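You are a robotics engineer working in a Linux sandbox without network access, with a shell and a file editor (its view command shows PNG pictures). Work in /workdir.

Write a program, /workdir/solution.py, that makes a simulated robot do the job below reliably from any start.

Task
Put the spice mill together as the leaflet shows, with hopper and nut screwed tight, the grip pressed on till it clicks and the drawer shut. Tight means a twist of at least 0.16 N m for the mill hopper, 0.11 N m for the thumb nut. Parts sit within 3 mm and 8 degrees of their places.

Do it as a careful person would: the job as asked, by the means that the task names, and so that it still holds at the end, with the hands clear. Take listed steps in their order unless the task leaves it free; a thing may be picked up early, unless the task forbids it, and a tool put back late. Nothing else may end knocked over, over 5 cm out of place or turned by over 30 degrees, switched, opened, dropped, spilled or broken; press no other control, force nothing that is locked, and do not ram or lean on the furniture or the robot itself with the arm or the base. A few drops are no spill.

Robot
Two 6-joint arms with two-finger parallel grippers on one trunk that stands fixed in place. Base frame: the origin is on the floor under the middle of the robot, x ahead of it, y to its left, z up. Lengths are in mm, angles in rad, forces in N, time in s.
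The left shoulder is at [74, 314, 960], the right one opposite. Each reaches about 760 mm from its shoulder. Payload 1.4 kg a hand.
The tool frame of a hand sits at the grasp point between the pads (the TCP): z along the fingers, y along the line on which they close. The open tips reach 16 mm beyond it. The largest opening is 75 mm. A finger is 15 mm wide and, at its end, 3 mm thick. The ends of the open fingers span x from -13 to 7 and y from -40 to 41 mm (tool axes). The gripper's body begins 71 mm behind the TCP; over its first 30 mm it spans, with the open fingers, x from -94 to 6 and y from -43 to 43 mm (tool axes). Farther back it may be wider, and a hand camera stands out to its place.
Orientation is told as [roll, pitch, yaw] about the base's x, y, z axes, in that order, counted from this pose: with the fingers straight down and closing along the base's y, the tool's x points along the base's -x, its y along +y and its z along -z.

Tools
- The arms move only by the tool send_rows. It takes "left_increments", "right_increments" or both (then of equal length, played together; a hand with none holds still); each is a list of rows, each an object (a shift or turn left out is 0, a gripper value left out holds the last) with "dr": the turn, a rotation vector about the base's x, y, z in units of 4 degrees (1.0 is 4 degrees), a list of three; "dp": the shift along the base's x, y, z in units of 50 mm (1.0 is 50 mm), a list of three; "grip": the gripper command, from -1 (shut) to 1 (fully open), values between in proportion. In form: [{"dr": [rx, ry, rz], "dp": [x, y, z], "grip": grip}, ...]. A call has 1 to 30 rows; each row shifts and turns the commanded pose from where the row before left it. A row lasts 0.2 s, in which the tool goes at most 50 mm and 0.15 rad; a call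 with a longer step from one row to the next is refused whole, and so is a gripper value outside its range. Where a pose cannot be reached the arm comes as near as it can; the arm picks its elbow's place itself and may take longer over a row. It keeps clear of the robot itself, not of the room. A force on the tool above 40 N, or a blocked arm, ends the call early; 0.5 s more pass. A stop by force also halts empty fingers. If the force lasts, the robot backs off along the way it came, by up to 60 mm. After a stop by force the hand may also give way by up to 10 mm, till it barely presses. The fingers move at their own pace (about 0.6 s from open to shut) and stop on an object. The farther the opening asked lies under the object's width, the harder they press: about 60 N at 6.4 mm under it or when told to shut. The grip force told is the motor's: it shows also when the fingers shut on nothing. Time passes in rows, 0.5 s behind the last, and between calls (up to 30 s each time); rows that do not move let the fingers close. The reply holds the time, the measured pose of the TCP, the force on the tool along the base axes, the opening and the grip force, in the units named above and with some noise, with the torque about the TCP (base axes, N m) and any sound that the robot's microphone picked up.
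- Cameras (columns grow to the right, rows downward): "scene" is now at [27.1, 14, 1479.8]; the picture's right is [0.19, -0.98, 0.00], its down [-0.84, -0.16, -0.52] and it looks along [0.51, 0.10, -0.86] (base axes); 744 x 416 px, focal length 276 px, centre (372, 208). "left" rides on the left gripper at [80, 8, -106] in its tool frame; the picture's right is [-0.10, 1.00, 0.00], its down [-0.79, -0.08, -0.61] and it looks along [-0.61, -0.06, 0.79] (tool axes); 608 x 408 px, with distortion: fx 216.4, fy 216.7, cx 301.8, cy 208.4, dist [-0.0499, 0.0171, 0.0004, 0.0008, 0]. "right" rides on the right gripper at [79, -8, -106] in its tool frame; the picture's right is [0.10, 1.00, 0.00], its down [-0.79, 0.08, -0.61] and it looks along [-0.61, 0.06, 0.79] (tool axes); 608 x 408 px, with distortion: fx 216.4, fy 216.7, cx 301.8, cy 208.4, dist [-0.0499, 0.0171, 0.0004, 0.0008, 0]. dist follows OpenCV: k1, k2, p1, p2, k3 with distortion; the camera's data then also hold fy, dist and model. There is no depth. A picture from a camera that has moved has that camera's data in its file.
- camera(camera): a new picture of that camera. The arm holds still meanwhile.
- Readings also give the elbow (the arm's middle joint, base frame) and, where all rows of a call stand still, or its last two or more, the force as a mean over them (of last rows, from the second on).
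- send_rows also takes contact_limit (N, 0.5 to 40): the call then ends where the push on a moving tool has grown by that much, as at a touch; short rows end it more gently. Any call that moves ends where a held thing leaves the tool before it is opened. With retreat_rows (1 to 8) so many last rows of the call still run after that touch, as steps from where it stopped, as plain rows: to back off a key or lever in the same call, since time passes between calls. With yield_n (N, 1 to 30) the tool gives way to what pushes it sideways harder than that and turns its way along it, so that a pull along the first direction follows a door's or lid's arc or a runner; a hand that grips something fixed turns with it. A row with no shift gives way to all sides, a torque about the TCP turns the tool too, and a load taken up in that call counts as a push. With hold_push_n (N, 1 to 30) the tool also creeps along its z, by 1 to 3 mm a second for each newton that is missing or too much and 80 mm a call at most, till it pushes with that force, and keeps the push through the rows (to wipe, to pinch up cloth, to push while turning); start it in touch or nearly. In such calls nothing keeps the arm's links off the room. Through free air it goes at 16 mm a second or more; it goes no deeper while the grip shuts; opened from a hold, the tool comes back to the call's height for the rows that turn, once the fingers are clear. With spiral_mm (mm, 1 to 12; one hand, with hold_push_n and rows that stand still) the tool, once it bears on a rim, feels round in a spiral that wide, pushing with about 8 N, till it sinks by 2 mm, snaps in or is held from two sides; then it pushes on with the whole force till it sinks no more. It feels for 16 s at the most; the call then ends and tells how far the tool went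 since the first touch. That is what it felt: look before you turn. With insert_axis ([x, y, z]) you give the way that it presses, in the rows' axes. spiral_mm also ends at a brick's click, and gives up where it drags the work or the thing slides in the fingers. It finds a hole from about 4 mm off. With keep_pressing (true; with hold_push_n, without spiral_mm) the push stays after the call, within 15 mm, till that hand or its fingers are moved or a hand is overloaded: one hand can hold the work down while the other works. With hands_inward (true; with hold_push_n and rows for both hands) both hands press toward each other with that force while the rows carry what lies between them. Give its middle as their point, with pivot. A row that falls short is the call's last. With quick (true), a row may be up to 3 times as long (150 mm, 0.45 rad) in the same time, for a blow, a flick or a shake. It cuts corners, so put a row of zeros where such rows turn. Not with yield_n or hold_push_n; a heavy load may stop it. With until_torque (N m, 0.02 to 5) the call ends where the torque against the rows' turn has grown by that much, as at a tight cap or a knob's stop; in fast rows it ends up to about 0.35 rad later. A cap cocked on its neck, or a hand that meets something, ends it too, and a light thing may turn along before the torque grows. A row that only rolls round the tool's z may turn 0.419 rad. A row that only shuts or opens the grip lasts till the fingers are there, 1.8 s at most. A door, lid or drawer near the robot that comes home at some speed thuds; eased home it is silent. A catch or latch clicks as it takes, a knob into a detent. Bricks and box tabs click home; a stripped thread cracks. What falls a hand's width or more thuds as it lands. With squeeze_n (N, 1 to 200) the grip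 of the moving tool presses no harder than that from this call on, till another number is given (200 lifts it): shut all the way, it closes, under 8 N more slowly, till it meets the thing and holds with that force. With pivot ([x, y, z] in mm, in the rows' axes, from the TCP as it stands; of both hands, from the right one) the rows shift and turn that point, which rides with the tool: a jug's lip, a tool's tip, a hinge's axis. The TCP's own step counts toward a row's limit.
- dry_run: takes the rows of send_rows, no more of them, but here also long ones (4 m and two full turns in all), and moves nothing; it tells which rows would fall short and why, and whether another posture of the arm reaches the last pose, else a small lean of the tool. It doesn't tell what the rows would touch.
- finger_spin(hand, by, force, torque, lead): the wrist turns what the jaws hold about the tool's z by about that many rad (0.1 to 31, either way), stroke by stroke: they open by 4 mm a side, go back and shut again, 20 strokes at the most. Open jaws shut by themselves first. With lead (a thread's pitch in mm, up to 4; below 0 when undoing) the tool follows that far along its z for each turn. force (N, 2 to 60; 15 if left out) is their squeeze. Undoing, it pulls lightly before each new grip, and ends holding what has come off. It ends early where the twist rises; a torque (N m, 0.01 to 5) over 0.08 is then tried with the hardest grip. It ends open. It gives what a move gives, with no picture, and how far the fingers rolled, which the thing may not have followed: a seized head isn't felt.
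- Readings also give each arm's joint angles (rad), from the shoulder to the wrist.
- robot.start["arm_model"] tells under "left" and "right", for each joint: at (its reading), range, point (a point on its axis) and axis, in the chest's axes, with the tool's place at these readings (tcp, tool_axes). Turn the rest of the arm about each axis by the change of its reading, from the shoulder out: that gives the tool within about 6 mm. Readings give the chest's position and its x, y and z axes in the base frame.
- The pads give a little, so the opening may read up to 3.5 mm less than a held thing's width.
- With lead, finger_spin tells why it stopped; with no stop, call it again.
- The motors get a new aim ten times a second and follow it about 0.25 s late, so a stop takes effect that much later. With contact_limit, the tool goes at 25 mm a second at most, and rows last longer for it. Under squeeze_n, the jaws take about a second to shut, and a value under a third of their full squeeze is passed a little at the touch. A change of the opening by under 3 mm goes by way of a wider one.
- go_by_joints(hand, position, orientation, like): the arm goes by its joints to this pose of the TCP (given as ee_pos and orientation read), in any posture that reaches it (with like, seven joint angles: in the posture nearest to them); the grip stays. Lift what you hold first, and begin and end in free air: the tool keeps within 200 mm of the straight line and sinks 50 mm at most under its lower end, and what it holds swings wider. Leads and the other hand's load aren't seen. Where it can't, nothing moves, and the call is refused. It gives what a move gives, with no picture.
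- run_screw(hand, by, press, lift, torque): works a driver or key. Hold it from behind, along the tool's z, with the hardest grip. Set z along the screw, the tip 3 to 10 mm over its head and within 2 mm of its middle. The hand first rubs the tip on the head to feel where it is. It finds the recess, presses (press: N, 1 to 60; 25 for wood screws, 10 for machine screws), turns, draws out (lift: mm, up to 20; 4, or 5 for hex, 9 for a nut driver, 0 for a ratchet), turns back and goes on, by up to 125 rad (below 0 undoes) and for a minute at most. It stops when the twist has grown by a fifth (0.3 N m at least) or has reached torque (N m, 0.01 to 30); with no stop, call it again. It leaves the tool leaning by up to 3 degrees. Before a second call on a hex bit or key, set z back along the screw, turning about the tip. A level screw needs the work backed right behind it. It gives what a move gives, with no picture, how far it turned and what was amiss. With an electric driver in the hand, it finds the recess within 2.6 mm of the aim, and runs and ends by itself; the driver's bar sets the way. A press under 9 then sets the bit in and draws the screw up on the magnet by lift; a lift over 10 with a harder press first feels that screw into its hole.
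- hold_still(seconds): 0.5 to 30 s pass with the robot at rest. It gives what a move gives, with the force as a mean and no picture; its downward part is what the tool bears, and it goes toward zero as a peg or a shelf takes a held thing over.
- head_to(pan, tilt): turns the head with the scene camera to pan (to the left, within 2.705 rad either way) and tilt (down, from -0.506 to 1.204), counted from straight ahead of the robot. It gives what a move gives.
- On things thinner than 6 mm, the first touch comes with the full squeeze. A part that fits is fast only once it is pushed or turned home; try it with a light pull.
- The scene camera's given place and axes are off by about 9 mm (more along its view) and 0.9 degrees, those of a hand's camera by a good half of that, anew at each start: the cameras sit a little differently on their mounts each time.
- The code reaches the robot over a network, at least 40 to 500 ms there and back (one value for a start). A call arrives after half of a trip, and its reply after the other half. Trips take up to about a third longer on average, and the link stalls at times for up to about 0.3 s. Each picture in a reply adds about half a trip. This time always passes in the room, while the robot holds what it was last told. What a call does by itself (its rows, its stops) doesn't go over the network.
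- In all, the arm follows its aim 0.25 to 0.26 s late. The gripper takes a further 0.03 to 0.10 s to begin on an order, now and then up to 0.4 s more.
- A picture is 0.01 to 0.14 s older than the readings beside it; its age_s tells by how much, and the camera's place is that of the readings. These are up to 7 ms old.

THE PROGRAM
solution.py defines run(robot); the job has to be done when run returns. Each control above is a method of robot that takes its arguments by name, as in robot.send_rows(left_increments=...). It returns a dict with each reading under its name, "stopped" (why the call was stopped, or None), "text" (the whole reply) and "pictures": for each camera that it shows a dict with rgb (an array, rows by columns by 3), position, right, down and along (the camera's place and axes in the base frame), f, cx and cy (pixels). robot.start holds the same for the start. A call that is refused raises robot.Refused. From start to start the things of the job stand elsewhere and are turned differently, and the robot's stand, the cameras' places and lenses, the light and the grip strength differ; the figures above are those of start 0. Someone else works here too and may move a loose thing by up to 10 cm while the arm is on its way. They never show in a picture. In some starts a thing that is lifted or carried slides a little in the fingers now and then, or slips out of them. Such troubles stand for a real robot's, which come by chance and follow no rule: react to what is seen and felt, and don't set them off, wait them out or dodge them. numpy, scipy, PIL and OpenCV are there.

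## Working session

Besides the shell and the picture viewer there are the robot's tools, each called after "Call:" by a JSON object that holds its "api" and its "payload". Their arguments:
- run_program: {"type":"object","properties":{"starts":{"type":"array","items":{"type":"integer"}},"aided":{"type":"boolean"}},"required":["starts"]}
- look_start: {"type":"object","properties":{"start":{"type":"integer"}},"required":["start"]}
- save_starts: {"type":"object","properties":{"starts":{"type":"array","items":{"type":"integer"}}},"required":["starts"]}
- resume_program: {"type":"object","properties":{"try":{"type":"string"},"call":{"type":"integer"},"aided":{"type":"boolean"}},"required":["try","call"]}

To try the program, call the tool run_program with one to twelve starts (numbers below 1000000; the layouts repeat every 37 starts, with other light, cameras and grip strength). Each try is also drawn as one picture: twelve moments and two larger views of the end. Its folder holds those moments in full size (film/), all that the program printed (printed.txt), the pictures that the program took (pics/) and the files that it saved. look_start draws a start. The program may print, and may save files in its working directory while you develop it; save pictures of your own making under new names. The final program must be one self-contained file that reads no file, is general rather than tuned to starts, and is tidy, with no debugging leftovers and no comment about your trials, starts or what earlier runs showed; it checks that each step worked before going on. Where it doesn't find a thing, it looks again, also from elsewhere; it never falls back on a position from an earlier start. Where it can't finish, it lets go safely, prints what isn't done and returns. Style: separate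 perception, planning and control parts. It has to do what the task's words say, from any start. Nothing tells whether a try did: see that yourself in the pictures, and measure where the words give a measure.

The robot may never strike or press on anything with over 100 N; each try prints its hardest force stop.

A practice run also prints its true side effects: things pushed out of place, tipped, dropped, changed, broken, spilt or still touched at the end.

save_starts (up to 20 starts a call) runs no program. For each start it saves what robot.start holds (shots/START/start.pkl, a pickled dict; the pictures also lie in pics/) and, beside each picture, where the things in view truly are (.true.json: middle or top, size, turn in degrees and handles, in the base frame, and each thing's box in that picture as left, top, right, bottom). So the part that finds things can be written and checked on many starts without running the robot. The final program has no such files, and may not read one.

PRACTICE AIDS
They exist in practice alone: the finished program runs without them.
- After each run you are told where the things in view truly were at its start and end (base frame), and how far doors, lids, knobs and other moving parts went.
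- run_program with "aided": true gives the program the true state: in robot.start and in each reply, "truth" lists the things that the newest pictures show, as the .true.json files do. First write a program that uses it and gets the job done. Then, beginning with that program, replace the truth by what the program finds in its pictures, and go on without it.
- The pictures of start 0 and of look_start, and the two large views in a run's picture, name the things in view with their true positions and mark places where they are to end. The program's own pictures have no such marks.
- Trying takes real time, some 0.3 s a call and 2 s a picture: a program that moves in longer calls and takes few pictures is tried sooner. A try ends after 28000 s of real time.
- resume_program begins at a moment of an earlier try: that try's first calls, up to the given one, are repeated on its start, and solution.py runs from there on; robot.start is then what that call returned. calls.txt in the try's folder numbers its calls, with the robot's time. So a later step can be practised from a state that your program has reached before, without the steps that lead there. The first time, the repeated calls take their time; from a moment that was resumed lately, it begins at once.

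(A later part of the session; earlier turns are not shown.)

Call:
{"api": "run_program", "payload": {"starts": [190,204,205,206,209,210,211,212,213,215,216,217], "aided": true}}

```text
start 190: the program ran to its end; ended at 842 s after 451 calls; force stops 0; side effects: none; picture: runs/034_start190/film.png
truly, at the start (base frame, mm): spice mill case middle [511.0, 63.0, 796.0], turned -90.0 degrees; spice drawer middle [407.0, -132.0, 774.0], turned 38.0 degrees; ring burr middle [593.0, 373.0, 764.0], turned -164.0 degrees; burr spindle middle [556.0, 223.0, 814.0], turned -90.0 degrees; hopper cover middle [346.0, 176.0, 762.0], turned -34.0 degrees; thrust collar middle [452.0, 416.0, 746.0], turned 90.0 degrees; mill crank middle [544.0, -128.0, 766.0], turned -176.0 degrees; mill hopper middle [512.0, 303.0, 777.0], turned -65.0 degrees; thumb nut middle [531.0, -240.0, 762.0], turned -118.0 degrees; crank grip middle [360.0, -197.0, 771.0], turned -139.0 degrees
truly, at the end (base frame, mm): spice mill case middle [511.0, 63.0, 796.0], turned -90.0 degrees; spice drawer middle [494.0, 63.0, 786.0], turned -90.0 degrees; hopper cover middle [517.0, 62.0, 885.0], turned -29.0 degrees; thrust collar middle [517.0, 62.0, 901.0], turned 0.0 degrees; mill crank middle [517.0, 26.0, 921.0], turned -89.0 degrees; mill hopper middle [516.0, 63.0, 854.0], turned -94.0 degrees; thumb nut middle [517.0, 60.0, 933.0], turned 82.0 degrees; crank grip middle [518.0, -10.0, 936.0], turned -39.0 degrees
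The spice mill is put together.

start 204: the program ran to its end; ended at 1086 s after 625 calls; force stops 0; side effects: none; picture: runs/034_start204/film.png
truly, at the start (base frame, mm): spice mill case middle [399.0, 173.0, 796.0], turned -90.0 degrees; spice drawer middle [248.0, 32.0, 774.0], turned 48.0 degrees; ring burr middle [275.0, 486.0, 764.0], turned 117.0 degrees; burr spindle middle [444.0, 333.0, 814.0], turned -90.0 degrees; hopper cover middle [375.0, 513.0, 757.0], turned -63.0 degrees; thrust collar middle [238.0, 258.0, 757.0], turned -122.0 degrees; mill crank middle [396.0, -17.0, 766.0], turned 123.0 degrees; mill hopper middle [278.0, 319.0, 777.0], turned 77.0 degrees; thumb nut middle [298.0, -103.0, 762.0], turned 31.0 degrees; crank grip middle [221.0, 193.0, 771.0], turned 54.0 degrees; pastry board middle [354.0, 173.0, 753.0], turned -90.0 degrees
truly, at the end (base frame, mm): spice mill case middle [400.0, 174.0, 796.0], turned -90.0 degrees; spice drawer middle [382.0, 174.0, 786.0], turned -91.0 degrees; hopper cover middle [405.0, 173.0, 885.0], turned -72.0 degrees; thrust collar middle [405.0, 172.0, 901.0], turned 149.0 degrees; mill crank middle [406.0, 137.0, 921.0], turned -90.0 degrees; mill hopper middle [405.0, 174.0, 854.0], turned -6.0 degrees; thumb nut middle [405.0, 171.0, 933.0], turned -81.0 degrees; crank grip middle [406.0, 101.0, 936.0], turned -81.0 degrees; pastry board middle [354.0, 173.0, 753.0], turned -90.0 degrees
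Trying again: the cover slipped out of the fingers.
Trying again: the fingers met something on their way down.
Trying again: the collar is not on its seat.
Trying again: the fingers shut to 13.7 mm on the crank.
The spice mill is put together.

start 205: the program ran to its end; ended at 1037 s after 542 calls; force stops 0; side effects: none; picture: runs/034_start205/film.png
truly, at the start (base frame, mm): spice mill case middle [505.0, -4.0, 796.0], turned -90.0 degrees; spice drawer middle [389.0, -347.0, 771.0], turned 145.0 degrees; ring burr middle [394.0, 301.0, 764.0], turned 173.0 degrees; burr spindle middle [550.0, 156.0, 814.0], turned -90.0 degrees; hopper cover middle [336.0, 104.0, 762.0], turned -157.0 degrees; thrust collar middle [374.0, -88.0, 757.0], turned -177.0 degrees; mill crank middle [532.0, -302.0, 766.0], turned 73.0 degrees; mill hopper middle [636.0, 305.0, 772.0], turned -133.0 degrees; thumb nut middle [472.0, -259.0, 762.0], turned -87.0 degrees; crank grip middle [309.0, -29.0, 771.0], turned -9.0 degrees; pastry board middle [460.0, -4.0, 753.0], turned -90.0 degrees
truly, at the end (base frame, mm): spice mill case middle [506.0, -5.0, 796.0], turned -90.0 degrees; spice drawer middle [488.0, -4.0, 786.0], turned -90.0 degrees; hopper cover middle [511.0, -6.0, 885.0], turned 172.0 degrees; thrust collar middle [511.0, -6.0, 901.0], turned -152.0 degrees; mill crank middle [511.0, -42.0, 921.0], turned -90.0 degrees; mill hopper middle [511.0, -5.0, 854.0], turned 171.0 degrees; thumb nut middle [511.0, -7.0, 933.0], turned 134.0 degrees; crank grip middle [510.0, -77.0, 936.0], turned 41.0 degrees
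Trying again: the cover slipped out of the fingers.
Trying again: the thumb nut slipped out of the fingers.
The spice mill is put together.

start 206: the program ran to its end; ended at 879 s after 460 calls; force stops 0; side effects: none; picture: runs/034_start206/film.png
truly, at the start (base frame, mm): spice mill case middle [505.0, 137.0, 796.0], turned -90.0 degrees; spice drawer middle [438.0, -52.0, 774.0], turned 47.0 degrees; ring burr middle [619.0, 390.0, 764.0], turned -11.0 degrees; burr spindle middle [550.0, 297.0, 814.0], turned -90.0 degrees; hopper cover middle [359.0, 241.0, 762.0], turned -173.0 degrees; thrust collar middle [463.0, 505.0, 746.0], turned 37.0 degrees; mill crank middle [416.0, -207.0, 762.0], turned -96.0 degrees; mill hopper middle [512.0, 379.0, 777.0], turned 155.0 degrees; thumb nut middle [379.0, 82.0, 762.0], turned 45.0 degrees; crank grip middle [539.0, -134.0, 771.0], turned 27.0 degrees; pastry board middle [460.0, 137.0, 753.0], turned -90.0 degrees
truly, at the end (base frame, mm): spice mill case middle [505.0, 137.0, 796.0], turned -90.0 degrees; spice drawer middle [488.0, 136.0, 786.0], turned -90.0 degrees; hopper cover middle [510.0, 136.0, 885.0], turned -160.0 degrees; thrust collar middle [510.0, 136.0, 901.0], turned 20.0 degrees; mill crank middle [512.0, 100.0, 921.0], turned -88.0 degrees; mill hopper middle [510.0, 137.0, 854.0], turned 132.0 degrees; thumb nut middle [510.0, 135.0, 933.0], turned -61.0 degrees; crank grip middle [513.0, 65.0, 937.0], turned -13.0 degrees
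The spice mill is put together.

start 209: the program ran to its end; ended at 1059 s after 540 calls; force stops 0; side effects: none; picture: runs/034_start209/film.png
truly, at the start (base frame, mm): spice mill case middle [505.0, 66.0, 796.0], turned -90.0 degrees; spice drawer middle [384.0, -96.0, 774.0], turned 154.0 degrees; ring burr middle [332.0, 187.0, 764.0], turned 57.0 degrees; burr spindle middle [550.0, 226.0, 814.0], turned -90.0 degrees; hopper cover middle [364.0, 274.0, 762.0], turned -132.0 degrees; thrust collar middle [638.0, 329.0, 753.0], turned 21.0 degrees; mill crank middle [518.0, -270.0, 754.0], turned -9.0 degrees; mill hopper middle [445.0, 358.0, 777.0], turned 57.0 degrees; thumb nut middle [315.0, 29.0, 762.0], turned -77.0 degrees; crank grip middle [602.0, -172.0, 771.0], turned -57.0 degrees
truly, at the end (base frame, mm): spice mill case middle [506.0, 66.0, 796.0], turned -90.0 degrees; spice drawer middle [488.0, 66.0, 786.0], turned -90.0 degrees; hopper cover middle [511.0, 65.0, 885.0], turned -143.0 degrees; thrust collar middle [511.0, 65.0, 901.0], turned 24.0 degrees; mill crank middle [511.0, 29.0, 921.0], turned -89.0 degrees; mill hopper middle [511.0, 66.0, 854.0], turned 14.0 degrees; thumb nut middle [511.0, 64.0, 933.0], turned 171.0 degrees; crank grip middle [512.0, -7.0, 936.0], turned -2.0 degrees
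Trying again: the drawer slipped out of the fingers.
Trying again: the ring burr slipped out of the fingers.
Trying again: the fingers met something on their way down.
The spice mill is put together.

start 210: the program ran to its end; ended at 989 s after 553 calls; force stops 0; side effects: none; picture: runs/034_start210/film.png
truly, at the start (base frame, mm): spice mill case middle [575.0, -4.0, 796.0], turned -90.0 degrees; spice drawer middle [694.0, -252.0, 774.0], turned 52.0 degrees; ring burr middle [535.0, 247.0, 764.0], turned 78.0 degrees; burr spindle middle [620.0, 156.0, 814.0], turned -90.0 degrees; hopper cover middle [425.0, 175.0, 762.0], turned -72.0 degrees; thrust collar middle [379.0, -25.0, 757.0], turned 63.0 degrees; mill crank middle [433.0, -340.0, 757.0], turned 180.0 degrees; mill hopper middle [576.0, 328.0, 774.0], turned -139.0 degrees; thumb nut middle [385.0, -234.0, 762.0], turned 65.0 degrees; crank grip middle [530.0, -303.0, 771.0], turned -170.0 degrees
truly, at the end (base frame, mm): spice mill case middle [576.0, -4.0, 796.0], turned -91.0 degrees; spice drawer middle [558.0, -4.0, 786.0], turned -90.0 degrees; hopper cover middle [581.0, -3.0, 885.0], turned -83.0 degrees; thrust collar middle [582.0, -2.0, 901.0], turned 97.0 degrees; mill crank middle [601.0, 27.0, 921.0], turned 58.0 degrees; mill hopper middle [581.0, -4.0, 854.0], turned 119.0 degrees; thumb nut middle [583.0, -1.0, 933.0], turned -6.0 degrees; crank grip middle [620.0, 58.0, 936.0], turned -157.0 degrees
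The spice mill is put together.

start 211: the program ran to its end; ended at 553 s after 310 calls; force stops 0; side effects: none; picture: runs/034_start211/film.png
truly, at the start (base frame, mm): spice mill case middle [437.0, 137.0, 796.0], turned -89.0 degrees; spice drawer middle [294.0, -37.0, 774.0], turned -121.0 degrees; ring burr middle [489.0, 364.0, 764.0], turned -44.0 degrees; burr spindle middle [479.0, 298.0, 814.0], turned -89.0 degrees; hopper cover middle [401.0, 476.0, 757.0], turned -139.0 degrees; thrust collar middle [433.0, 327.0, 757.0], turned -37.0 degrees; mill crank middle [520.0, -114.0, 766.0], turned -141.0 degrees; mill hopper middle [341.0, 320.0, 777.0], turned 26.0 degrees; thumb nut middle [279.0, -209.0, 750.0], turned -25.0 degrees; crank grip middle [252.0, 180.0, 771.0], turned -172.0 degrees; pastry board middle [392.0, 137.0, 753.0], turned -89.0 degrees
truly, at the end (base frame, mm): spice mill case middle [437.0, 137.0, 796.0], turned -89.0 degrees; spice drawer middle [419.0, 137.0, 786.0], turned -88.0 degrees; ring burr middle [442.0, 137.0, 840.0], turned -48.0 degrees; burr spindle middle [461.0, 260.0, 768.0], turned 8.0 degrees; hopper cover middle [402.0, 477.0, 757.0], turned -139.0 degrees; thrust collar middle [433.0, 327.0, 757.0], turned -37.0 degrees; mill crank middle [520.0, -114.0, 766.0], turned -141.0 degrees; mill hopper middle [341.0, 320.0, 777.0], turned 26.0 degrees; thumb nut middle [279.0, -209.0, 750.0], turned -25.0 degrees; crank grip middle [257.0, 213.0, 771.0], turned -172.0 degrees
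Trying again: the ring burr doesn't go down to its seat.
Trying again: the fingers met something on their way down.
Trying again: the fingers met something on their way down.
Trying again: the fingers met something on their way down.
Trying again: the fingers met something on their way down.
Not finished: development limit: setbacks. Not done: spindle, hopper, cover, collar, crank, thumb nut, grip.

start 212: the program ran to its end; ended at 1086 s after 499 calls; force stops 0; side effects: none; picture: runs/034_start212/film.png
truly, at the start (base frame, mm): spice mill case middle [469.0, 102.0, 796.0], turned -90.0 degrees; spice drawer middle [478.0, -235.0, 772.0], turned 163.0 degrees; ring burr middle [484.0, 380.0, 764.0], turned 105.0 degrees; burr spindle middle [514.0, 262.0, 814.0], turned -90.0 degrees; hopper cover middle [404.0, 252.0, 762.0], turned -90.0 degrees; thrust collar middle [433.0, 335.0, 757.0], turned -109.0 degrees; mill crank middle [406.0, -158.0, 766.0], turned 41.0 degrees; mill hopper middle [378.0, 396.0, 777.0], turned -49.0 degrees; thumb nut middle [556.0, -105.0, 762.0], turned 149.0 degrees; crank grip middle [274.0, 117.0, 771.0], turned 131.0 degrees; pastry board middle [424.0, 102.0, 753.0], turned -90.0 degrees
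truly, at the end (base frame, mm): spice mill case middle [470.0, 102.0, 796.0], turned -90.0 degrees; spice drawer middle [452.0, 102.0, 786.0], turned -90.0 degrees; hopper cover middle [475.0, 101.0, 885.0], turned -114.0 degrees; thrust collar middle [475.0, 101.0, 901.0], turned -143.0 degrees; mill crank middle [475.0, 65.0, 921.0], turned -90.0 degrees; mill hopper middle [475.0, 102.0, 854.0], turned -103.0 degrees; thumb nut middle [475.0, 100.0, 933.0], turned 45.0 degrees; crank grip middle [475.0, 30.0, 936.0], turned 117.0 degrees
The spice mill is put together.

start 213: the program ran to its end; ended at 855 s after 450 calls; force stops 0; side effects: mill knob is still touched; picture: runs/034_start213/film.png
truly, at the start (base frame, mm): spice mill case middle [469.0, 173.0, 796.0], turned -90.0 degrees; spice drawer middle [424.0, -53.0, 774.0], turned 20.0 degrees; ring burr middle [539.0, 455.0, 764.0], turned -18.0 degrees; burr spindle middle [514.0, 333.0, 814.0], turned -90.0 degrees; hopper cover middle [404.0, 323.0, 762.0], turned -90.0 degrees; thrust collar middle [342.0, 279.0, 757.0], turned -99.0 degrees; mill crank middle [529.0, -129.0, 766.0], turned -61.0 degrees; mill hopper middle [459.0, 519.0, 771.0], turned 150.0 degrees; thumb nut middle [555.0, -80.0, 762.0], turned 180.0 degrees; crank grip middle [273.0, -62.0, 771.0], turned -33.0 degrees; pastry board middle [424.0, 173.0, 753.0], turned -90.0 degrees; mill leaflet middle [727.0, 186.0, 873.0], turned -91.0 degrees
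truly, at the end (base frame, mm): spice mill case middle [466.0, 180.0, 796.0], turned -95.0 degrees; spice drawer middle [448.0, 182.0, 786.0], turned -95.0 degrees; ring burr middle [471.0, 179.0, 840.0], turned -59.0 degrees; burr spindle middle [382.0, 111.0, 838.0], turned 140.0 degrees; hopper cover middle [375.0, 125.0, 828.0], turned -89.0 degrees; thrust collar middle [381.0, 112.0, 836.0], turned -170.0 degrees; mill crank middle [382.0, 86.0, 889.0], turned 153.0 degrees; mill hopper middle [471.0, 179.0, 854.0], turned 43.0 degrees; thumb nut middle [404.0, 68.0, 867.0], turned 2.0 degrees; crank grip middle [369.0, 83.0, 926.0], turned -104.0 degrees; pastry board middle [425.0, 173.0, 753.0], turned -90.0 degrees; mill leaflet middle [727.0, 186.0, 873.0], turned -91.0 degrees
Trying again: the grip is not on its seat.
Trying again: something is in the left hand's way.
Trying again: something is in the left hand's way.
Trying again: something is in the left hand's way.
Trying again: something is in the left hand's way.
Not finished: development limit: setbacks. Not done: grip.

start 215: the program ran to its end; ended at 923 s after 481 calls; force stops 0; side effects: none; picture: runs/034_start215/film.png
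truly, at the start (base frame, mm): spice mill case middle [505.0, 66.0, 796.0], turned -90.0 degrees; spice drawer middle [380.0, -66.0, 774.0], turned -17.0 degrees; ring burr middle [583.0, 294.0, 764.0], turned -78.0 degrees; burr spindle middle [550.0, 226.0, 814.0], turned -90.0 degrees; hopper cover middle [366.0, 146.0, 762.0], turned -148.0 degrees; thrust collar middle [378.0, 225.0, 757.0], turned 127.0 degrees; mill crank middle [431.0, -226.0, 766.0], turned 39.0 degrees; mill hopper middle [436.0, 267.0, 777.0], turned 57.0 degrees; thumb nut middle [313.0, -182.0, 762.0], turned -6.0 degrees; crank grip middle [610.0, -163.0, 771.0], turned 162.0 degrees; pastry board middle [460.0, 66.0, 753.0], turned -90.0 degrees
truly, at the end (base frame, mm): spice mill case middle [505.0, 66.0, 796.0], turned -90.0 degrees; spice drawer middle [488.0, 66.0, 786.0], turned -90.0 degrees; hopper cover middle [511.0, 65.0, 885.0], turned -145.0 degrees; thrust collar middle [511.0, 65.0, 901.0], turned 107.0 degrees; mill crank middle [511.0, 30.0, 921.0], turned -90.0 degrees; mill hopper middle [510.0, 66.0, 854.0], turned 32.0 degrees; thumb nut middle [511.0, 64.0, 933.0], turned -81.0 degrees; crank grip middle [511.0, -6.0, 936.0], turned -151.0 degrees
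Trying again: the cover slipped out of the fingers.
The spice mill is put together.

start 216: the program ran to its end; ended at 888 s after 459 calls; force stops 0; side effects: none; picture: runs/034_start216/film.png
truly, at the start (base frame, mm): spice mill case middle [505.0, 137.0, 796.0], turned -90.0 degrees; spice drawer middle [558.0, -65.0, 774.0], turned -165.0 degrees; ring burr middle [552.0, 487.0, 752.0], turned 16.0 degrees; burr spindle middle [550.0, 297.0, 814.0], turned -90.0 degrees; hopper cover middle [394.0, 292.0, 762.0], turned -18.0 degrees; thrust collar middle [383.0, 471.0, 754.0], turned -178.0 degrees; mill crank middle [350.0, -195.0, 763.0], turned 144.0 degrees; mill hopper middle [472.0, 414.0, 777.0], turned -134.0 degrees; thumb nut middle [422.0, -211.0, 751.0], turned -33.0 degrees; crank grip middle [522.0, -165.0, 771.0], turned -24.0 degrees; pastry board middle [460.0, 137.0, 753.0], turned -90.0 degrees
truly, at the end (base frame, mm): spice mill case middle [505.0, 137.0, 796.0], turned -90.0 degrees; spice drawer middle [488.0, 137.0, 786.0], turned -90.0 degrees; burr spindle middle [511.0, 137.0, 877.0], turned -98.0 degrees; hopper cover middle [510.0, 137.0, 885.0], turned -33.0 degrees; thrust collar middle [510.0, 137.0, 901.0], turned 149.0 degrees; mill crank middle [511.0, 102.0, 922.0], turned -90.0 degrees; mill hopper middle [510.0, 137.0, 854.0], turned -168.0 degrees; thumb nut middle [511.0, 136.0, 933.0], turned -63.0 degrees; crank grip middle [511.0, 66.0, 937.0], turned 10.0 degrees
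The spice mill is put together.

start 217: the program ran to its end; ended at 980 s after 598 calls; force stops 0; side effects: none; picture: runs/034_start217/film.png
truly, at the start (base frame, mm): spice mill case middle [540.0, 31.0, 796.0], turned -90.0 degrees; spice drawer middle [396.0, -145.0, 774.0], turned 35.0 degrees; ring burr middle [628.0, 335.0, 764.0], turned 79.0 degrees; burr spindle middle [585.0, 191.0, 814.0], turned -90.0 degrees; hopper cover middle [517.0, 227.0, 762.0], turned -96.0 degrees; thrust collar middle [354.0, 40.0, 757.0], turned -137.0 degrees; mill crank middle [471.0, -224.0, 766.0], turned 61.0 degrees; mill hopper middle [411.0, 342.0, 777.0], turned -12.0 degrees; thumb nut middle [407.0, 102.0, 762.0], turned -50.0 degrees; crank grip middle [564.0, -272.0, 771.0], turned -119.0 degrees; pastry board middle [495.0, 31.0, 753.0], turned -90.0 degrees
truly, at the end (base frame, mm): spice mill case middle [540.0, 31.0, 796.0], turned -90.0 degrees; spice drawer middle [522.0, 31.0, 786.0], turned -90.0 degrees; hopper cover middle [545.0, 30.0, 885.0], turned -104.0 degrees; thrust collar middle [545.0, 30.0, 901.0], turned -164.0 degrees; mill crank middle [545.0, -6.0, 921.0], turned -90.0 degrees; mill hopper middle [545.0, 31.0, 854.0], turned -18.0 degrees; thumb nut middle [545.0, 29.0, 933.0], turned -154.0 degrees; crank grip middle [545.0, -41.0, 937.0], turned -70.0 degrees
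The spice mill is put together.
```

```bash
cd /workdir; grep -v '^[23]' runs/034_start213/log.txt | cut -c3-200 | tail -52
```

```text
 507s c276 #46 picked gap 22.1 miss [0.7 1.1 0.6]
 514s c281 #47 held 0.80 [-0.9 -0.5  1.1] [-0.1 -1.2 -0. ]; wide 0.80 [-2.6 -0.7  1.5] [ 1.1 -2.4  0.1] |true err [ 3.1 -0.4  2.7] tilt 1 own tilt 1.0
 514s c281 #47 mill 0.73 [ 0.6 -0.4  2.4] [ 0.19  0.   -0.03]
 517s c283 #47   lower (0, 0): 8.6 F [-0.1, 0.1, 1.4]
 523s c286 #48 mill 0.73 [-2.4 -3.8  0.8] [ 0.04  0.01 -0.13]
 523s c286 #48 crank seen 0.41 (0.70) turn -7.5 pin [ 69.1  -8.5 150.8] |true -8
 528s c290 #48 strokes -1.40 1.19
 731s c352 #48   stroke 6.26 h -5.2 M 0.02 STOP
 742s c366 #48 TIGHT 6.39 turns [0.11, 0.18, 0.11, 0.1, 0.18, 0.11, 0.21, 0.23, 0.12, 0.17, 0.2, 0.28]
 749s c373 #49 mill 0.73 [ 0.4 -1.3  1.9] [ 0.16  0.2  -0.33]
 749s c373 #49 VERIFY thumb nut 0.75 off [-0.   0.3  0.8] tilt 0.2 |true foot 170.0 (seat 170.0) tilt 0
 758s c376 #50 MOVE grip left mount hold (0, 0, 29) pitch 30>30 gap 46 cost 0.6 to [470. 101. 916.]
 766s c380 #51 close grip 0.52 (0.41) at [273. -65. 770.] tilt 0 |true err [-2.9 -2.  -1.4] tilt 0
 766s c380 #51 RIVAL grip 0.84 (0.76) at [275. -70. 775.] tilt 0 |true err [-1.6 -6.7  4.2] tilt 0
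 771s c384 #51 picked gap 26.4 miss [-0.1  0.1  0.8]
 777s c388 #52 held 0.78 [-0.5 -0.1  1.1] [-0.3 -0.8 -0. ]; wide 0.78 [-1.1 -0.   1.5] [-0.5 -1.1  2.2] |true err [ 0.9 -0.6  2.3] tilt 0 own tilt 0.5
 777s c388 #52 mill 0.87 [1.  0.2 1.2] [-0.05  0.04 -0.03]
 777s c388 #52 crank seen 0.62 (0.78) turn -9.2 pin [ 69.5 -11.1 156.7] |true -9
 781s c390 #52   touch [0. 0. 0.]: 17.7 F [1.2, 0.3, 3.7]
 782s c393 #53 held 0.79 [-0.2  0.4  0.6] [ 0.  -0.1 -0. ]; wide 0.80 [-0.4  0.4  0.7] [ 0.1 -0.2 -2.3] |true err [ 1.  -0.4  2.3] tilt 1 own tilt 1.6
 782s c393 #53 mill 0.87 [-0.8 -0.8 -0. ] [ 0.05 -0.01 -0.07]
 782s c393 #53 crank seen 0.63 (0.75) turn -6.2 pin [ 70.4  -5.6 157.1] |true -6
 787s c396 #53   touch [0. 0. 0.]: 19.3 F [2.0, 0.8, 2.7]
 790s c399 #54 held 0.79 [-0.2 -0.7 -0.2] [-0.2 -0.1  0. ]; wide 0.79 [-0.1 -0.8 -0.2] [-0.1 -0.1  2.1] |true err [ 0.8 -1.1  2.7] tilt 2 own tilt 2.1
 790s c399 #54 mill 0.82 [-1.3 -2.1  0.4] [ 0.06 -0.01 -0.29]
 790s c399 #54 crank seen 0.60 (0.72) turn -3.2 pin [ 70.7  -2.3 157. ] |true -3
 794s c401 #54   touch [ 0.8 -2.   0. ]: 9.7 F [-0.2, -0.3, 1.1]
 795s c402 #54 STOP None heard snap
 795s c402 #54   down: 1.9 F [1.9, -1.3, 3.7]
 796s c404 #55 mill 0.76 [-1.  -2.6  0.7] [ 0.06 -0.02 -0.24]
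 796s c404 #55 crank seen 0.42 (0.57) turn -2.2 pin [ 70.5  -2.  157.2] |true -2
 798s c405 #55 swung to -0.2
 798s c406 #56 mill 0.79 [-0.1 -1.3  0.3] [ 0.08  0.   -0.02]
 798s c406 #56 crank seen 0.44 (0.59) turn -0.1 pin [ 70.4   0.5 157.6] |true 0
 802s c409 #57 mill 0.77 [-0.4 -1.1  0.2] [ 0.07 -0.   -0.03]
 802s c409 #57 VERIFY grip 0.80 off [0.4 0.8 4.1] tilt 1.6 |true foot 164.0 (seat 164.0) tilt 1
 805s c412 #58 mill 0.72 [-0.2 -0.1  1.5] [0.05 0.02 0.35]
 805s c412 #58 VERIFY grip 0.77 off [ 1.5 -2.   4.4] tilt 0.3 |true foot 164.0 (seat 164.0) tilt 1
 805s c412 #58 SETBACK the grip is not on its seat
 810s c414 #59 MOVE grip left mount hold (0, 0, 29) pitch 30>30 gap 46 cost 0.6 to [479. 101. 916.]
 816s c417 #60 close grip 0.80 (0.77) at [478.  98. 940.] tilt 1 |true err [-0.9  0.6  3.8] tilt 1
 821s c421 #60 picked gap 26.7 miss [-0.5 -0.1  0.4]
 827s c426 #60 SETBACK something is in the left hand's way
 832s c430 #61 held 0.49 [ 0.  -0.5 -1.4] [-0.1  0.7 -0. ]; wide 0.56 [ 3.5 -0.5  3.1] [ -0.2 -10.2  -0.2] |true err [ 8.5 -5.5 -6.3] tilt 77 own tilt 1.1
 834s c432 #61 SETBACK something is in the left hand's way
 836s c435 #62 held 0.61 [-0.5  0.9 -0.1] [0.4 0.8 0.1]; wide 0.63 [-3.1  1.4  2.2] [  0.6 -20.3   0.5] |true err [ 9.9 -6.  -3. ] tilt 85 own tilt 2.2
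 839s c437 #62 SETBACK something is in the left hand's way
 841s c440 #63 held 0.62 [-0.9  0.1 -0.2] [0.  2.4 0. ]; wide 0.69 [ 4.9 -0.3 -2. ] [ -1.2 -24.3  -0.7] |true err [ 9.5 -5.9 -1.9] tilt 78 own tilt 2.1
 844s c442 #63 SETBACK something is in the left hand's way
 844s c442 #63 ABORT setbacks
 848s c445 #64 held 0.67 [ 0.1  0.2 -0.2] [0.4 1.3 0.1]; wide 0.68 [ 0.3  0.3 -0.5] [1.  1.8 0.3] |true err [ 4.6 -9.1 -7.4] tilt 94 own tilt 6.9
 855s c450 #64 END cpu 88 rss 351
```

```bash
cd /workdir; grep -v '^[23]' runs/034_start211/log.txt | cut -c3-200 | tail -n +10 | cut -c1-170
```

```text
  93s c44 #15 find ring burr 0.81 (0.74) at [512. 376. 752.] tilt 0 |true err [ 13.8  10.1 -11.8] tilt 0
  93s c45 #16 BOARD MOVED
  93s c45 #16 REFIND CASE 0.84
 129s c47 #17 GONE thumb nut
 129s c47 #17 GONE grip
 137s c50 #18 find thumb nut 0.72 (0.75) at [ 281. -211.  760.] tilt 0 |true err [-6.  -2.8 10.4] tilt 0
 147s c53 #19 find grip 0.77 (0.62) at [259. 181. 773.] tilt 0 |true err [-1.6 -0.2  1.9] tilt 0
 147s c53 #19 MOVE grip right ASIDE hold (0, 0, 29) pitch 30>30 gap 46 cost 3.1 to [260. 215. 752.]
 161s c58 #20 close grip 0.81 (0.70) at [258. 187. 777.] tilt 0 |true err [-2.5  5.6  6.5] tilt 0
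 166s c62 #20 picked gap 26.6 miss [ 0.8 -0.3  0.2]
 169s c65 #21 held 0.83 [-0.3  0.8  4.2] [ 0.3 -0.2 -0. ]; wide 0.84 [-1.2  0.8  4.7] [ 0.4 -0.6  2.2] |true err [-2.6  4.1  8.7] tilt 1 own tilt 0.6
 182s c72 #22 MOVE drawer left mount hold (0, 10, 26) pitch 15>15 gap 74 cost 1.6 to [298. 147. 763.]
 190s c75 #23 close drawer 0.22 (0.14) at [331. -36. 774.] tilt 0 |true err [28.4 -0.2  0.1] tilt 0 dyaw -5.4
 190s c75 #23 RIVAL drawer 0.48 (0.46) at [323. -50. 779.] tilt 0 |true err [ 21.1 -14.4   4.6] tilt 0 dyaw 179.8
 204s c81 #25 find drawer 0.72 (0.78) at [300. -36. 778.] tilt 0 |true err [-2.1 -0.3  4. ] tilt 0 dyaw 0.4
 204s c81 #25 MOVE drawer left mount hold (0, 10, 26) pitch 15>15 gap 74 cost 3.4 to [298. 147. 763.]
 218s c84 #26 close drawer 0.69 (0.68) at [300. -37. 777.] tilt 0 |true err [-2.6 -0.9  3.3] tilt 0 dyaw 0.2
 222s c87 #26 picked gap 55.9 miss [0.1 0.5 1. ]
 228s c92 #27 held 0.69 [ 0.3 -1.   3.3] [-0.7 -0.6  0. ]; wide 0.69 [ 0.2 -1.   3.3] [-1.  -0.6 -0. ] |true err [-1.2  1.7  3.8] tilt 1 dyaw 0.4 own tilt 1.0
 228s c92 #27 mill 0.81 [0.1 2.  2.7] [-0.05  0.    0.06]
 236s c95 #27 drawer out 89.5 way 8 F [-9.7, 1.6, 5.4]
 238s c97 #28 held 0.69 [-0.2 -0.   0.5] [ 0.1 -3.  -0.3]; wide 0.70 [-0.1 -0.   0.5] [ 0.2 -3.  -0.3] |true err [-1.5  0.3  3.9] tilt 3 dyaw -0.1 own tilt 2.8
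 238s c97 #28 mill 0.80 [0.6 0.9 2.8] [-0.02  0.02 -0.09]
 247s c101 #28 drawer out 67.1 way 7 F [-2.4, 1.5, 0.9]
 263s c107 #29 mill 0.76 [-0.8  1.4  7.1] [-0.07  0.22  0.49]
 263s c107 #29 knob right gap 34 p-15 left 0: seen 0.61 [  -1.1 -115.3   10.8], thought out 67.1
 268s c111 #29 picked gap 17.6 miss [-0.3  0.6  1.7]
 272s c112 #29 pushed: out 0.6 F [-5.2, -5.2, -0.8]
 283s c117 #30 MOVE ring burr left mount hold (0, 0, 20) pitch 30>30 gap 60 cost 0.5 to [451. 138. 828.]
 288s c120 #31 close ring burr 0.42 (0.29) at [518. 371. 753.] tilt 0 |true err [ 20.8   6.3 -11.4] tilt 0
 288s c120 #31 RIVAL ring burr 0.66 (0.60) at [507. 358. 757.] tilt 0 |true err [ 8.9 -6.7 -7. ] tilt 0
 292s c122 #32 MOVE ring burr left mount hold (0, 0, 20) pitch 30>30 gap 60 cost 0.5 to [451. 138. 828.]
 297s c124 #33 close ring burr 0.07 (0.34) at [508. 357. 754.] tilt 0 |true err [ 10.1  -8.  -10. ] tilt 0
 297s c124 #33 RIVAL ring burr 0.31 (0.38) at [484. 305. 764.] tilt 108 |true err [-13.4 -60.   -0.3] tilt 0
 306s c129 #35 find ring burr 0.37 (0.45) at [419. 474. 761.] tilt 93 |true err [-78.6 108.9  -2.5] tilt 0
 309s c131 #36 find ring burr 0.38 (0.51) at [501. 369. 757.] tilt 0 |true err [ 3.7  3.9 -6.9] tilt 0
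 313s c133 #37 find ring burr 0.43 (0.46) at [501. 374. 756.] tilt 0 |true err [ 2.9  9.  -8. ] tilt 0
 317s c135 #38 find ring burr 0.66 (0.69) at [504. 369. 757.] tilt 0 |true err [ 6.4  3.9 -6.6] tilt 0
 317s c135 #38 MOVE ring burr left mount hold (0, 0, 20) pitch 30>30 gap 60 cost 0.5 to [451. 138. 828.]
 322s c138 #39 close ring burr 0.61 (0.61) at [508. 363. 756.] tilt 0 |true err [10.2 -2.6 -8.2] tilt 0
 327s c141 #39 picked gap 40.3 miss [ 0.2  0.5 -0. ]
 333s c146 #40 held 0.59 [-1.2  0.4  5.2] [ 0.7 -1.5  0. ]; wide 0.71 [-11.5  -1.1  10.2] [ 0.4  1.1 -0. ] |true err [10.3 -4.3 -2.3] tilt 1 own tilt 1.4
 333s c146 #40 mill 0.69 [-0.8  0.6  2.3] [-0.21  0.17  0.05]
 335s c148 #41 held 0.71 [-0.5  0.2  0.2] [ 0.2  0.  -0.1]; wide 0.72 [-0.7  0.2  0.3] [ 0.2 -0.  -2.6] |true err [1.3 1.1 3.4] tilt 1 own tilt 0.3
 335s c148 #41 mill 0.72 [-0.4  2.4  2.5] [-0.28  0.16  0.19]
 338s c150 #41   lower (0, 0): 9.5 F [-4.8, 2.6, 11.8]
 338s c151 #42 held 0.63 [ 0.3 -0.1  0. ] [-0.3  0.1  0. ]; wide 0.63 [-2.7  0.3  0.7] [-0.2  1.4  1.8] |true err [0.4 1.2 1.3] tilt 2 own tilt 0.9
 338s c151 #42 mill 0.69 [-0.5  1.8  1.3] [-0.27  0.22 -0.05]
 338s c151 #42   seen at [ 2.2 -1.7 10.7]
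 343s c155 #42   lower (0, 0): 10.6 F [-3.1, 1.9, 11.2]
 343s c156 #43 held 0.58 [-1.1  0.3 -0. ] [-0.1 -1.5 -0.1]; wide 0.58 [-2.3  0.4  0.3] [-0.1 -1.2 -2.9] |true err [-0.3  0.9  2.1] tilt 4 own tilt 2.4
 343s c156 #43 mill 0.68 [-0.9  1.6  1.2] [-0.29  0.23 -0.03]
 343s c156 #43   seen at [ 2.1 -0.8 10.6]
 349s c161 #43   lower (2.2, 0): 10.7 F [-4.1, 2.3, 12.4]
 354s c166 #43   lower (-2.2, 0): 10.4 F [-5.0, 2.1, 14.6]
 358s c169 #43   lower (0, 2): 10.7 F [-3.3, 2.2, 10.9]
 358s c170 #44 held 0.56 [0.2 0.3 0.1] [-0.1 -1.6 -0.1]; wide 0.56 [0.7 0.2 0.1] [-0.3 -2.  -0.4] |true err [0.4 2.1 2.3] tilt 4 own tilt 2.6
 358s c170 #44 mill 0.68 [-0.3  2.4  1.1] [-0.24  0.23  0.07]
 358s c170 #44   seen at [ 2.3 -0.5 10.9]
 362s c173 #44   lower (0, -2): 11.0 F [-3.4, 2.7, 13.2]
 362s c174 #45 held 0.59 [ 0.3 -1.5 -0. ] [ 0.1 -0.4  0.5]; wide 0.59 [ 0.4 -1.6 -0.1] [ 0.3 -0.5  0.2] |true err [-0.6 -0.2  1.4] tilt 2 own tilt 1.1
 362s c174 #45 mill 0.70 [-0.9  0.8  0.8] [-0.29  0.24 -0.11]
 362s c174 #45   seen at [ 1.7 -1.9 11.3]
 366s c177 #45   lower (np.float64(3.6), np.float64(0.0)): 11.9 F [-4.1, 2.1, 12.3]
 372s c182 #45   lower (np.float64(-3.5968865409838062), np.float64(0.14969038475984578)): 11.9 F [-3.0, 2.3, 10.8]
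 377s c187 #45   lower (np.float64(1.9450883011253033), np.float64(3.0292955453084276)): 12.3 F [-3.9, 0.2, 12.1]
 377s c188 #46 held 0.62 [ 0.   0.8 -0.1] [-0.   1.4 -0.3]; wide 0.62 [-0.2  0.9 -0. ] [-0.1  1.4  0.8] |true err [-0.2  1.4  1.3] tilt 1 own tilt 0.2
 377s c188 #46 mill 0.69 [-0.7  2.   1. ] [-0.24  0.32 -0.  ]
 377s c188 #46   seen at [ 7.8 -0.5 12. ]
 383s c192 #46   lower (np.float64(-1.764938956826518), np.float64(-3.1376727806889178)): 11.0 F [-2.9, 2.4, 11.6]
 383s c193 #47 held 0.59 [-0.3  0.2  0.1] [ 0.2  0.5 -0.1]; wide 0.60 [-2.8  0.5  0.7] [0.1 1.7 0.2] |true err [-0.7 -0.6  1.4] tilt 1 own tilt 0.5
 383s c193 #47 mill 0.69 [-1.2  0.4  1.1] [-0.27  0.23 -0.11]
 383s c193 #47   seen at [ 0.7 -2.  11. ]
 387s c196 #47   lower (np.float64(-1.8174459765594873), np.float64(3.1075537199359453)): 11.1 F [-4.3, 1.9, 12.5]
 392s c201 #47   lower (np.float64(1.6866600166813577), np.float64(-3.1804367605925514)): 12.1 F [-1.0, 0.1, 8.9]
 396s c204 #47   lower (np.float64(5.5), np.float64(0.0)): 12.0 F [-4.3, 1.2, 12.2]
 396s c205 #48 held 0.66 [-0.2  0.1  0.3] [-0.   1.6 -0. ]; wide 0.66 [-0.3  0.1  0.3] [-0.2  1.8 -0. ] |true err [0.5 1.5 1.7] tilt 1 own tilt 0.4
 396s c205 #48 mill 0.71 [-0.7  2.1  1.3] [-0.25  0.27 -0.05]
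 396s c205 #48   seen at [10.4 -7.6 12.1]
 402s c209 #48   lower (np.float64(-5.495243326503037), np.float64(0.2286936433830977)): 10.8 F [-4.6, 1.9, 10.7]
 402s c210 #49 held 0.65 [-0.8  0.3 -0.2] [ 0.   2.1 -0.1]; wide 0.65 [-2.4  0.4  0.2] [-0.2  2.9 -0.7] |true err [0.2 2.5 2.3] tilt 1 own tilt 0.3
 402s c210 #49 mill 0.66 [-0.1  2.8  1.3] [-0.3   0.25  0.04]
 402s c210 #49   seen at [ 1.6 -0.2 10.7]
 406s c213 #49   lower (np.float64(2.9716626822747685), np.float64(4.628090416443431)): 12.1 F [-2.0, -0.9, 6.0]
 412s c218 #49   lower (np.float64(-2.696434517373847), np.float64(-4.793666748274735)): 11.5 F [-4.9, 4.3, 12.2]
 415s c221 #49   lower (np.float64(-2.7766535752992167), np.float64(4.747651516568806)): 11.7 F [-4.0, 1.3, 8.9]
 415s c222 #50 held 0.67 [ 1.2 -0.5  0.6] [0.2 2.  0.2]; wide 0.67 [ 1.9 -0.6  0.3] [-0.1  2.   0.9] |true err [-1.   0.2  1.9] tilt 1 own tilt 0.1
 415s c222 #50 mill 0.65 [-0.2 -0.1  1.2] [-0.32  0.16 -0.19]
 415s c222 #50   seen at [ 7.4  3.6 12.4]
 421s c227 #50   lower (np.float64(2.5768416921520743), np.float64(-4.859000606460842)): 13.5 F [-3.9, 2.2, 6.3]
 421s c228 #51 held 0.70 [-0.4 -0.3 -0.7] [-0.1  0.2  0.1]; wide 0.70 [-0.7 -0.2 -0.6] [-0.   0.4  0.8] |true err [-0.7 -0.6  2.2] tilt 3 own tilt 3.1
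 421s c228 #51 mill 0.67 [-1.7  0.6  1.6] [-0.33  0.26 -0.22]
 421s c228 #51   seen at [ 11.7 -11.3  12.3]
 423s c229 #51 SETBACK the ring burr doesn't go down to its seat
 428s c233 #52 held 0.77 [0.3 0.3 0.5] [-0.   0.2 -0.1]; wide 0.77 [0.3 0.4 0.5] [ 0.1  0.2 -0.6] |true err [-1.1 -1.5  3.8] tilt 1 own tilt 1.5
 440s c240 #53 MOVE ring burr left mount hold (0, 0, 20) pitch 30>30 gap 60 cost 0.5 to [451. 138. 828.]
 448s c244 #54 close ring burr 0.76 (0.71) at [445. -30. 765.] tilt 0 |true err [-1.  -3.7  1.5] tilt 0
 452s c247 #54 picked gap 40.9 miss [ 0.1 -0.3  0.7]
 458s c252 #55 held 0.70 [-0.8 -0.3  2.1] [-0.   0.5 -0. ]; wide 0.71 [-1.7 -0.4  2.6] [-0.3  0.8 -0.1] |true err [ 1.3 -0.6  2.5] tilt 0 own tilt 0.4
 458s c252 #55 mill 0.69 [-0.4  0.5  2.4] [-0.22  0.13  0.  ]
 462s c255 #55   lower (0, 0): 7.4 F [-3.1, 1.6, 9.6]
 462s c256 #56 held 0.57 [-0.9 -0.9  1.1] [-0.1  0.6 -0. ]; wide 0.58 [-1.8 -1.   1.5] [-0.1  0.5  0.1] |true err [0.9 0.1 1.2] tilt 1 own tilt 0.4
 462s c256 #56 mill 0.64 [-0.2  1.1  1.4] [-0.31  0.22  0.03]
 462s c256 #56   seen at [ 1.4 -0.8  9.5]
 466s c259 #56   lower (0, 0): 3.8 F [-4.0, 2.2, 6.9]
 466s c260 #57 held 0.51 [-0.3  0.1 -0.4] [-0.2 -0.4 -0. ]; wide 0.52 [ 1.  -0.2 -0.8] [-0.5 -1.2 -0.1] |true err [0.6 0.7 2.1] tilt 2 own tilt 0.9
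 466s c260 #57 mill 0.62 [-0.1  2.   1.8] [-0.25  0.19  0.17]
 466s c260 #57   seen at [ 1.  -1.3  3. ]
 469s c263 #58 mill 0.63 [-0.6  1.7  2.6] [-0.15  0.17  0.15]
 469s c263 #58 VERIFY ring burr 0.52 off [ 0.7  0.8 -0.1] tilt 0.2 |true foot 76.0 (seat 76.3) tilt 0
 474s c265 #59 MOVE collar left ASIDE hold (0, 0, 8) pitch 30>30 gap 47 cost 3.6 to [306. 175. 752.]
 480s c268 #60 close collar 0.25 (0.18) at [455. 334. 746.] tilt 0 |true err [ 13.5   5.6 -11.2] tilt 0
 480s c268 #60 RIVAL collar 0.76 (0.70) at [444. 323. 754.] tilt 0 |true err [ 2.5 -5.  -3.1] tilt 0
 484s c270 #61 MOVE collar left ASIDE hold (0, 0, 8) pitch 30>30 gap 47 cost 3.7 to [306. 175. 752.]
 490s c272 #62 close collar 0.77 (0.73) at [443. 323. 754.] tilt 0 |true err [ 0.9 -5.4 -3.5] tilt 0
 495s c276 #62 SETBACK the fingers met something on their way down
 501s c280 #63 MOVE collar left ASIDE hold (0, 0, 8) pitch 30>30 gap 47 cost 3.8 to [306. 175. 752.]
 507s c283 #64 close collar 0.76 (0.70) at [440. 322. 753.] tilt 0 |true err [-1.4 -5.8 -3.8] tilt 0
 511s c286 #64 SETBACK the fingers met something on their way down
 517s c290 #65 MOVE collar left ASIDE hold (0, 0, 8) pitch 30>30 gap 47 cost 5.6 to [306. 135. 752.]
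 524s c293 #66 close collar 0.78 (0.74) at [440. 323. 754.] tilt 0 |true err [-1.9 -5.6 -3.4] tilt 0
 529s c296 #66 SETBACK the fingers met something on their way down
 535s c300 #67 MOVE collar left ASIDE hold (0, 0, 8) pitch 15>15 gap 47 cost 6.4 to [305. 255. 752.]
 540s c303 #68 close collar 0.82 (0.78) at [442. 325. 752.] tilt 1 |true err [ 0.9 -3.  -4.9] tilt 0
 546s c307 #68 SETBACK the fingers met something on their way down
 546s c307 #68 ABORT setbacks
 553s c310 #68 END cpu 99 rss 269
```

```bash
cd /workdir; head -42 runs/034_start211/log.txt | cut -c3-200; cd dev; python3 rp.py ../v/a.png 2 760 full 034_start211:0,16
```

```text
   6s c3 #0 board 0.57 case 0.84
  12s c5 #1 cal left 0.84
  17s c8 #2 cal left 0.82
  23s c11 #3 cal left 0.77
  30s c14 #4 cal left 0.80
  35s c17 #5 cal left 0.80
  47s c20 #6 cal right 0.84
  52s c23 #7 cal right 0.85
  56s c26 #8 cal right 0.84
  61s c29 #9 cal right 0.82
  66s c32 #10 cal right 0.82
  72s c33 #10 calibrated max misfit 8.1 mean 3.0 case [451.1 139.5 752. ] err [9.1 2.4 0.4]
  93s c44 #15 find drawer 0.80 (0.74) at [298. -37. 775.] tilt 0 |true err [-5.2 -2.   1.1] tilt 0 dyaw 0.2
  93s c44 #15 find hopper 0.76 (0.69) at [351. 325. 776.] tilt 0 |true err [ 0.7  2.9 -1.5] tilt 0
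  93s c44 #15 find cover 0.62 (0.47) at [414. 490. 751.] tilt 0 |true err [ 4.  11.3 -6.3] tilt 17
  93s c44 #15 find crank 0.62 (0.76) at [ 525. -113.  766.] tilt 0 |true err [-4.1 -1.7 -0.4] tilt 0 dyaw 0.3
  93s c44 #15 find collar 0.85 (0.85) at [452. 335. 746.] tilt 0 |true err [ 10.2   5.4 -11.3] tilt 0
  93s c44 #15 find thumb nut 0.56 (0.70) at [ 279. -214.  762.] tilt 0 |true err [-8.9 -7.  12. ] tilt 0
  93s c44 #15 find grip 0.80 (0.56) at [261. 183. 772.] tilt 0 |true err [-0.4  0.4  1.2] tilt 0
  93s c44 #15 find ring burr 0.81 (0.74) at [512. 376. 752.] tilt 0 |true err [ 13.8  10.1 -11.8] tilt 0
  93s c45 #16 board in scene 0.62 [35.5 -0.1  0. ] 0.2
  93s c45 #16 BOARD MOVED
  93s c45 #16 mill in scene 0.83 [-29.8   0.6  -5.2] -0.4
  93s c45 #16 REFIND CASE 0.84
 129s c47 #17   still drawer 0.44
 129s c47 #17   still hopper 0.79
 129s c47 #17   still cover 0.72
 129s c47 #17   still crank 0.37
 129s c47 #17   still collar 0.72
 129s c47 #17   still thumb nut 0.00
 129s c47 #17 GONE thumb nut
 129s c47 #17   still grip 0.00
 129s c47 #17 GONE grip
 129s c47 #17   still ring burr 0.85
 137s c50 #18 find thumb nut 0.72 (0.75) at [ 281. -211.  760.] tilt 0 |true err [-6.  -2.8 10.4] tilt 0
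 147s c53 #19 find grip 0.77 (0.62) at [259. 181. 773.] tilt 0 |true err [-1.6 -0.2  1.9] tilt 0
 147s c53 #19 MOVE grip right ASIDE hold (0, 0, 29) pitch 30>30 gap 46 cost 3.1 to [260. 215. 752.]
 161s c58 #20 close grip 0.81 (0.70) at [258. 187. 777.] tilt 0 |true err [-2.5  5.6  6.5] tilt 0
 166s c62 #20 picked gap 26.6 miss [ 0.8 -0.3  0.2]
 169s c65 #21 held 0.83 [-0.3  0.8  4.2] [ 0.3 -0.2 -0. ]; wide 0.84 [-1.2  0.8  4.7] [ 0.4 -0.6  2.2] |true err [-2.6  4.1  8.7] tilt 1 own tilt 0.6
 182s c72 #22 board in scene 0.55 [2.1 0.  0. ] 0.4
 182s c72 #22 mill in scene 0.84 [-0.7  1.   2.8] 0.1
```

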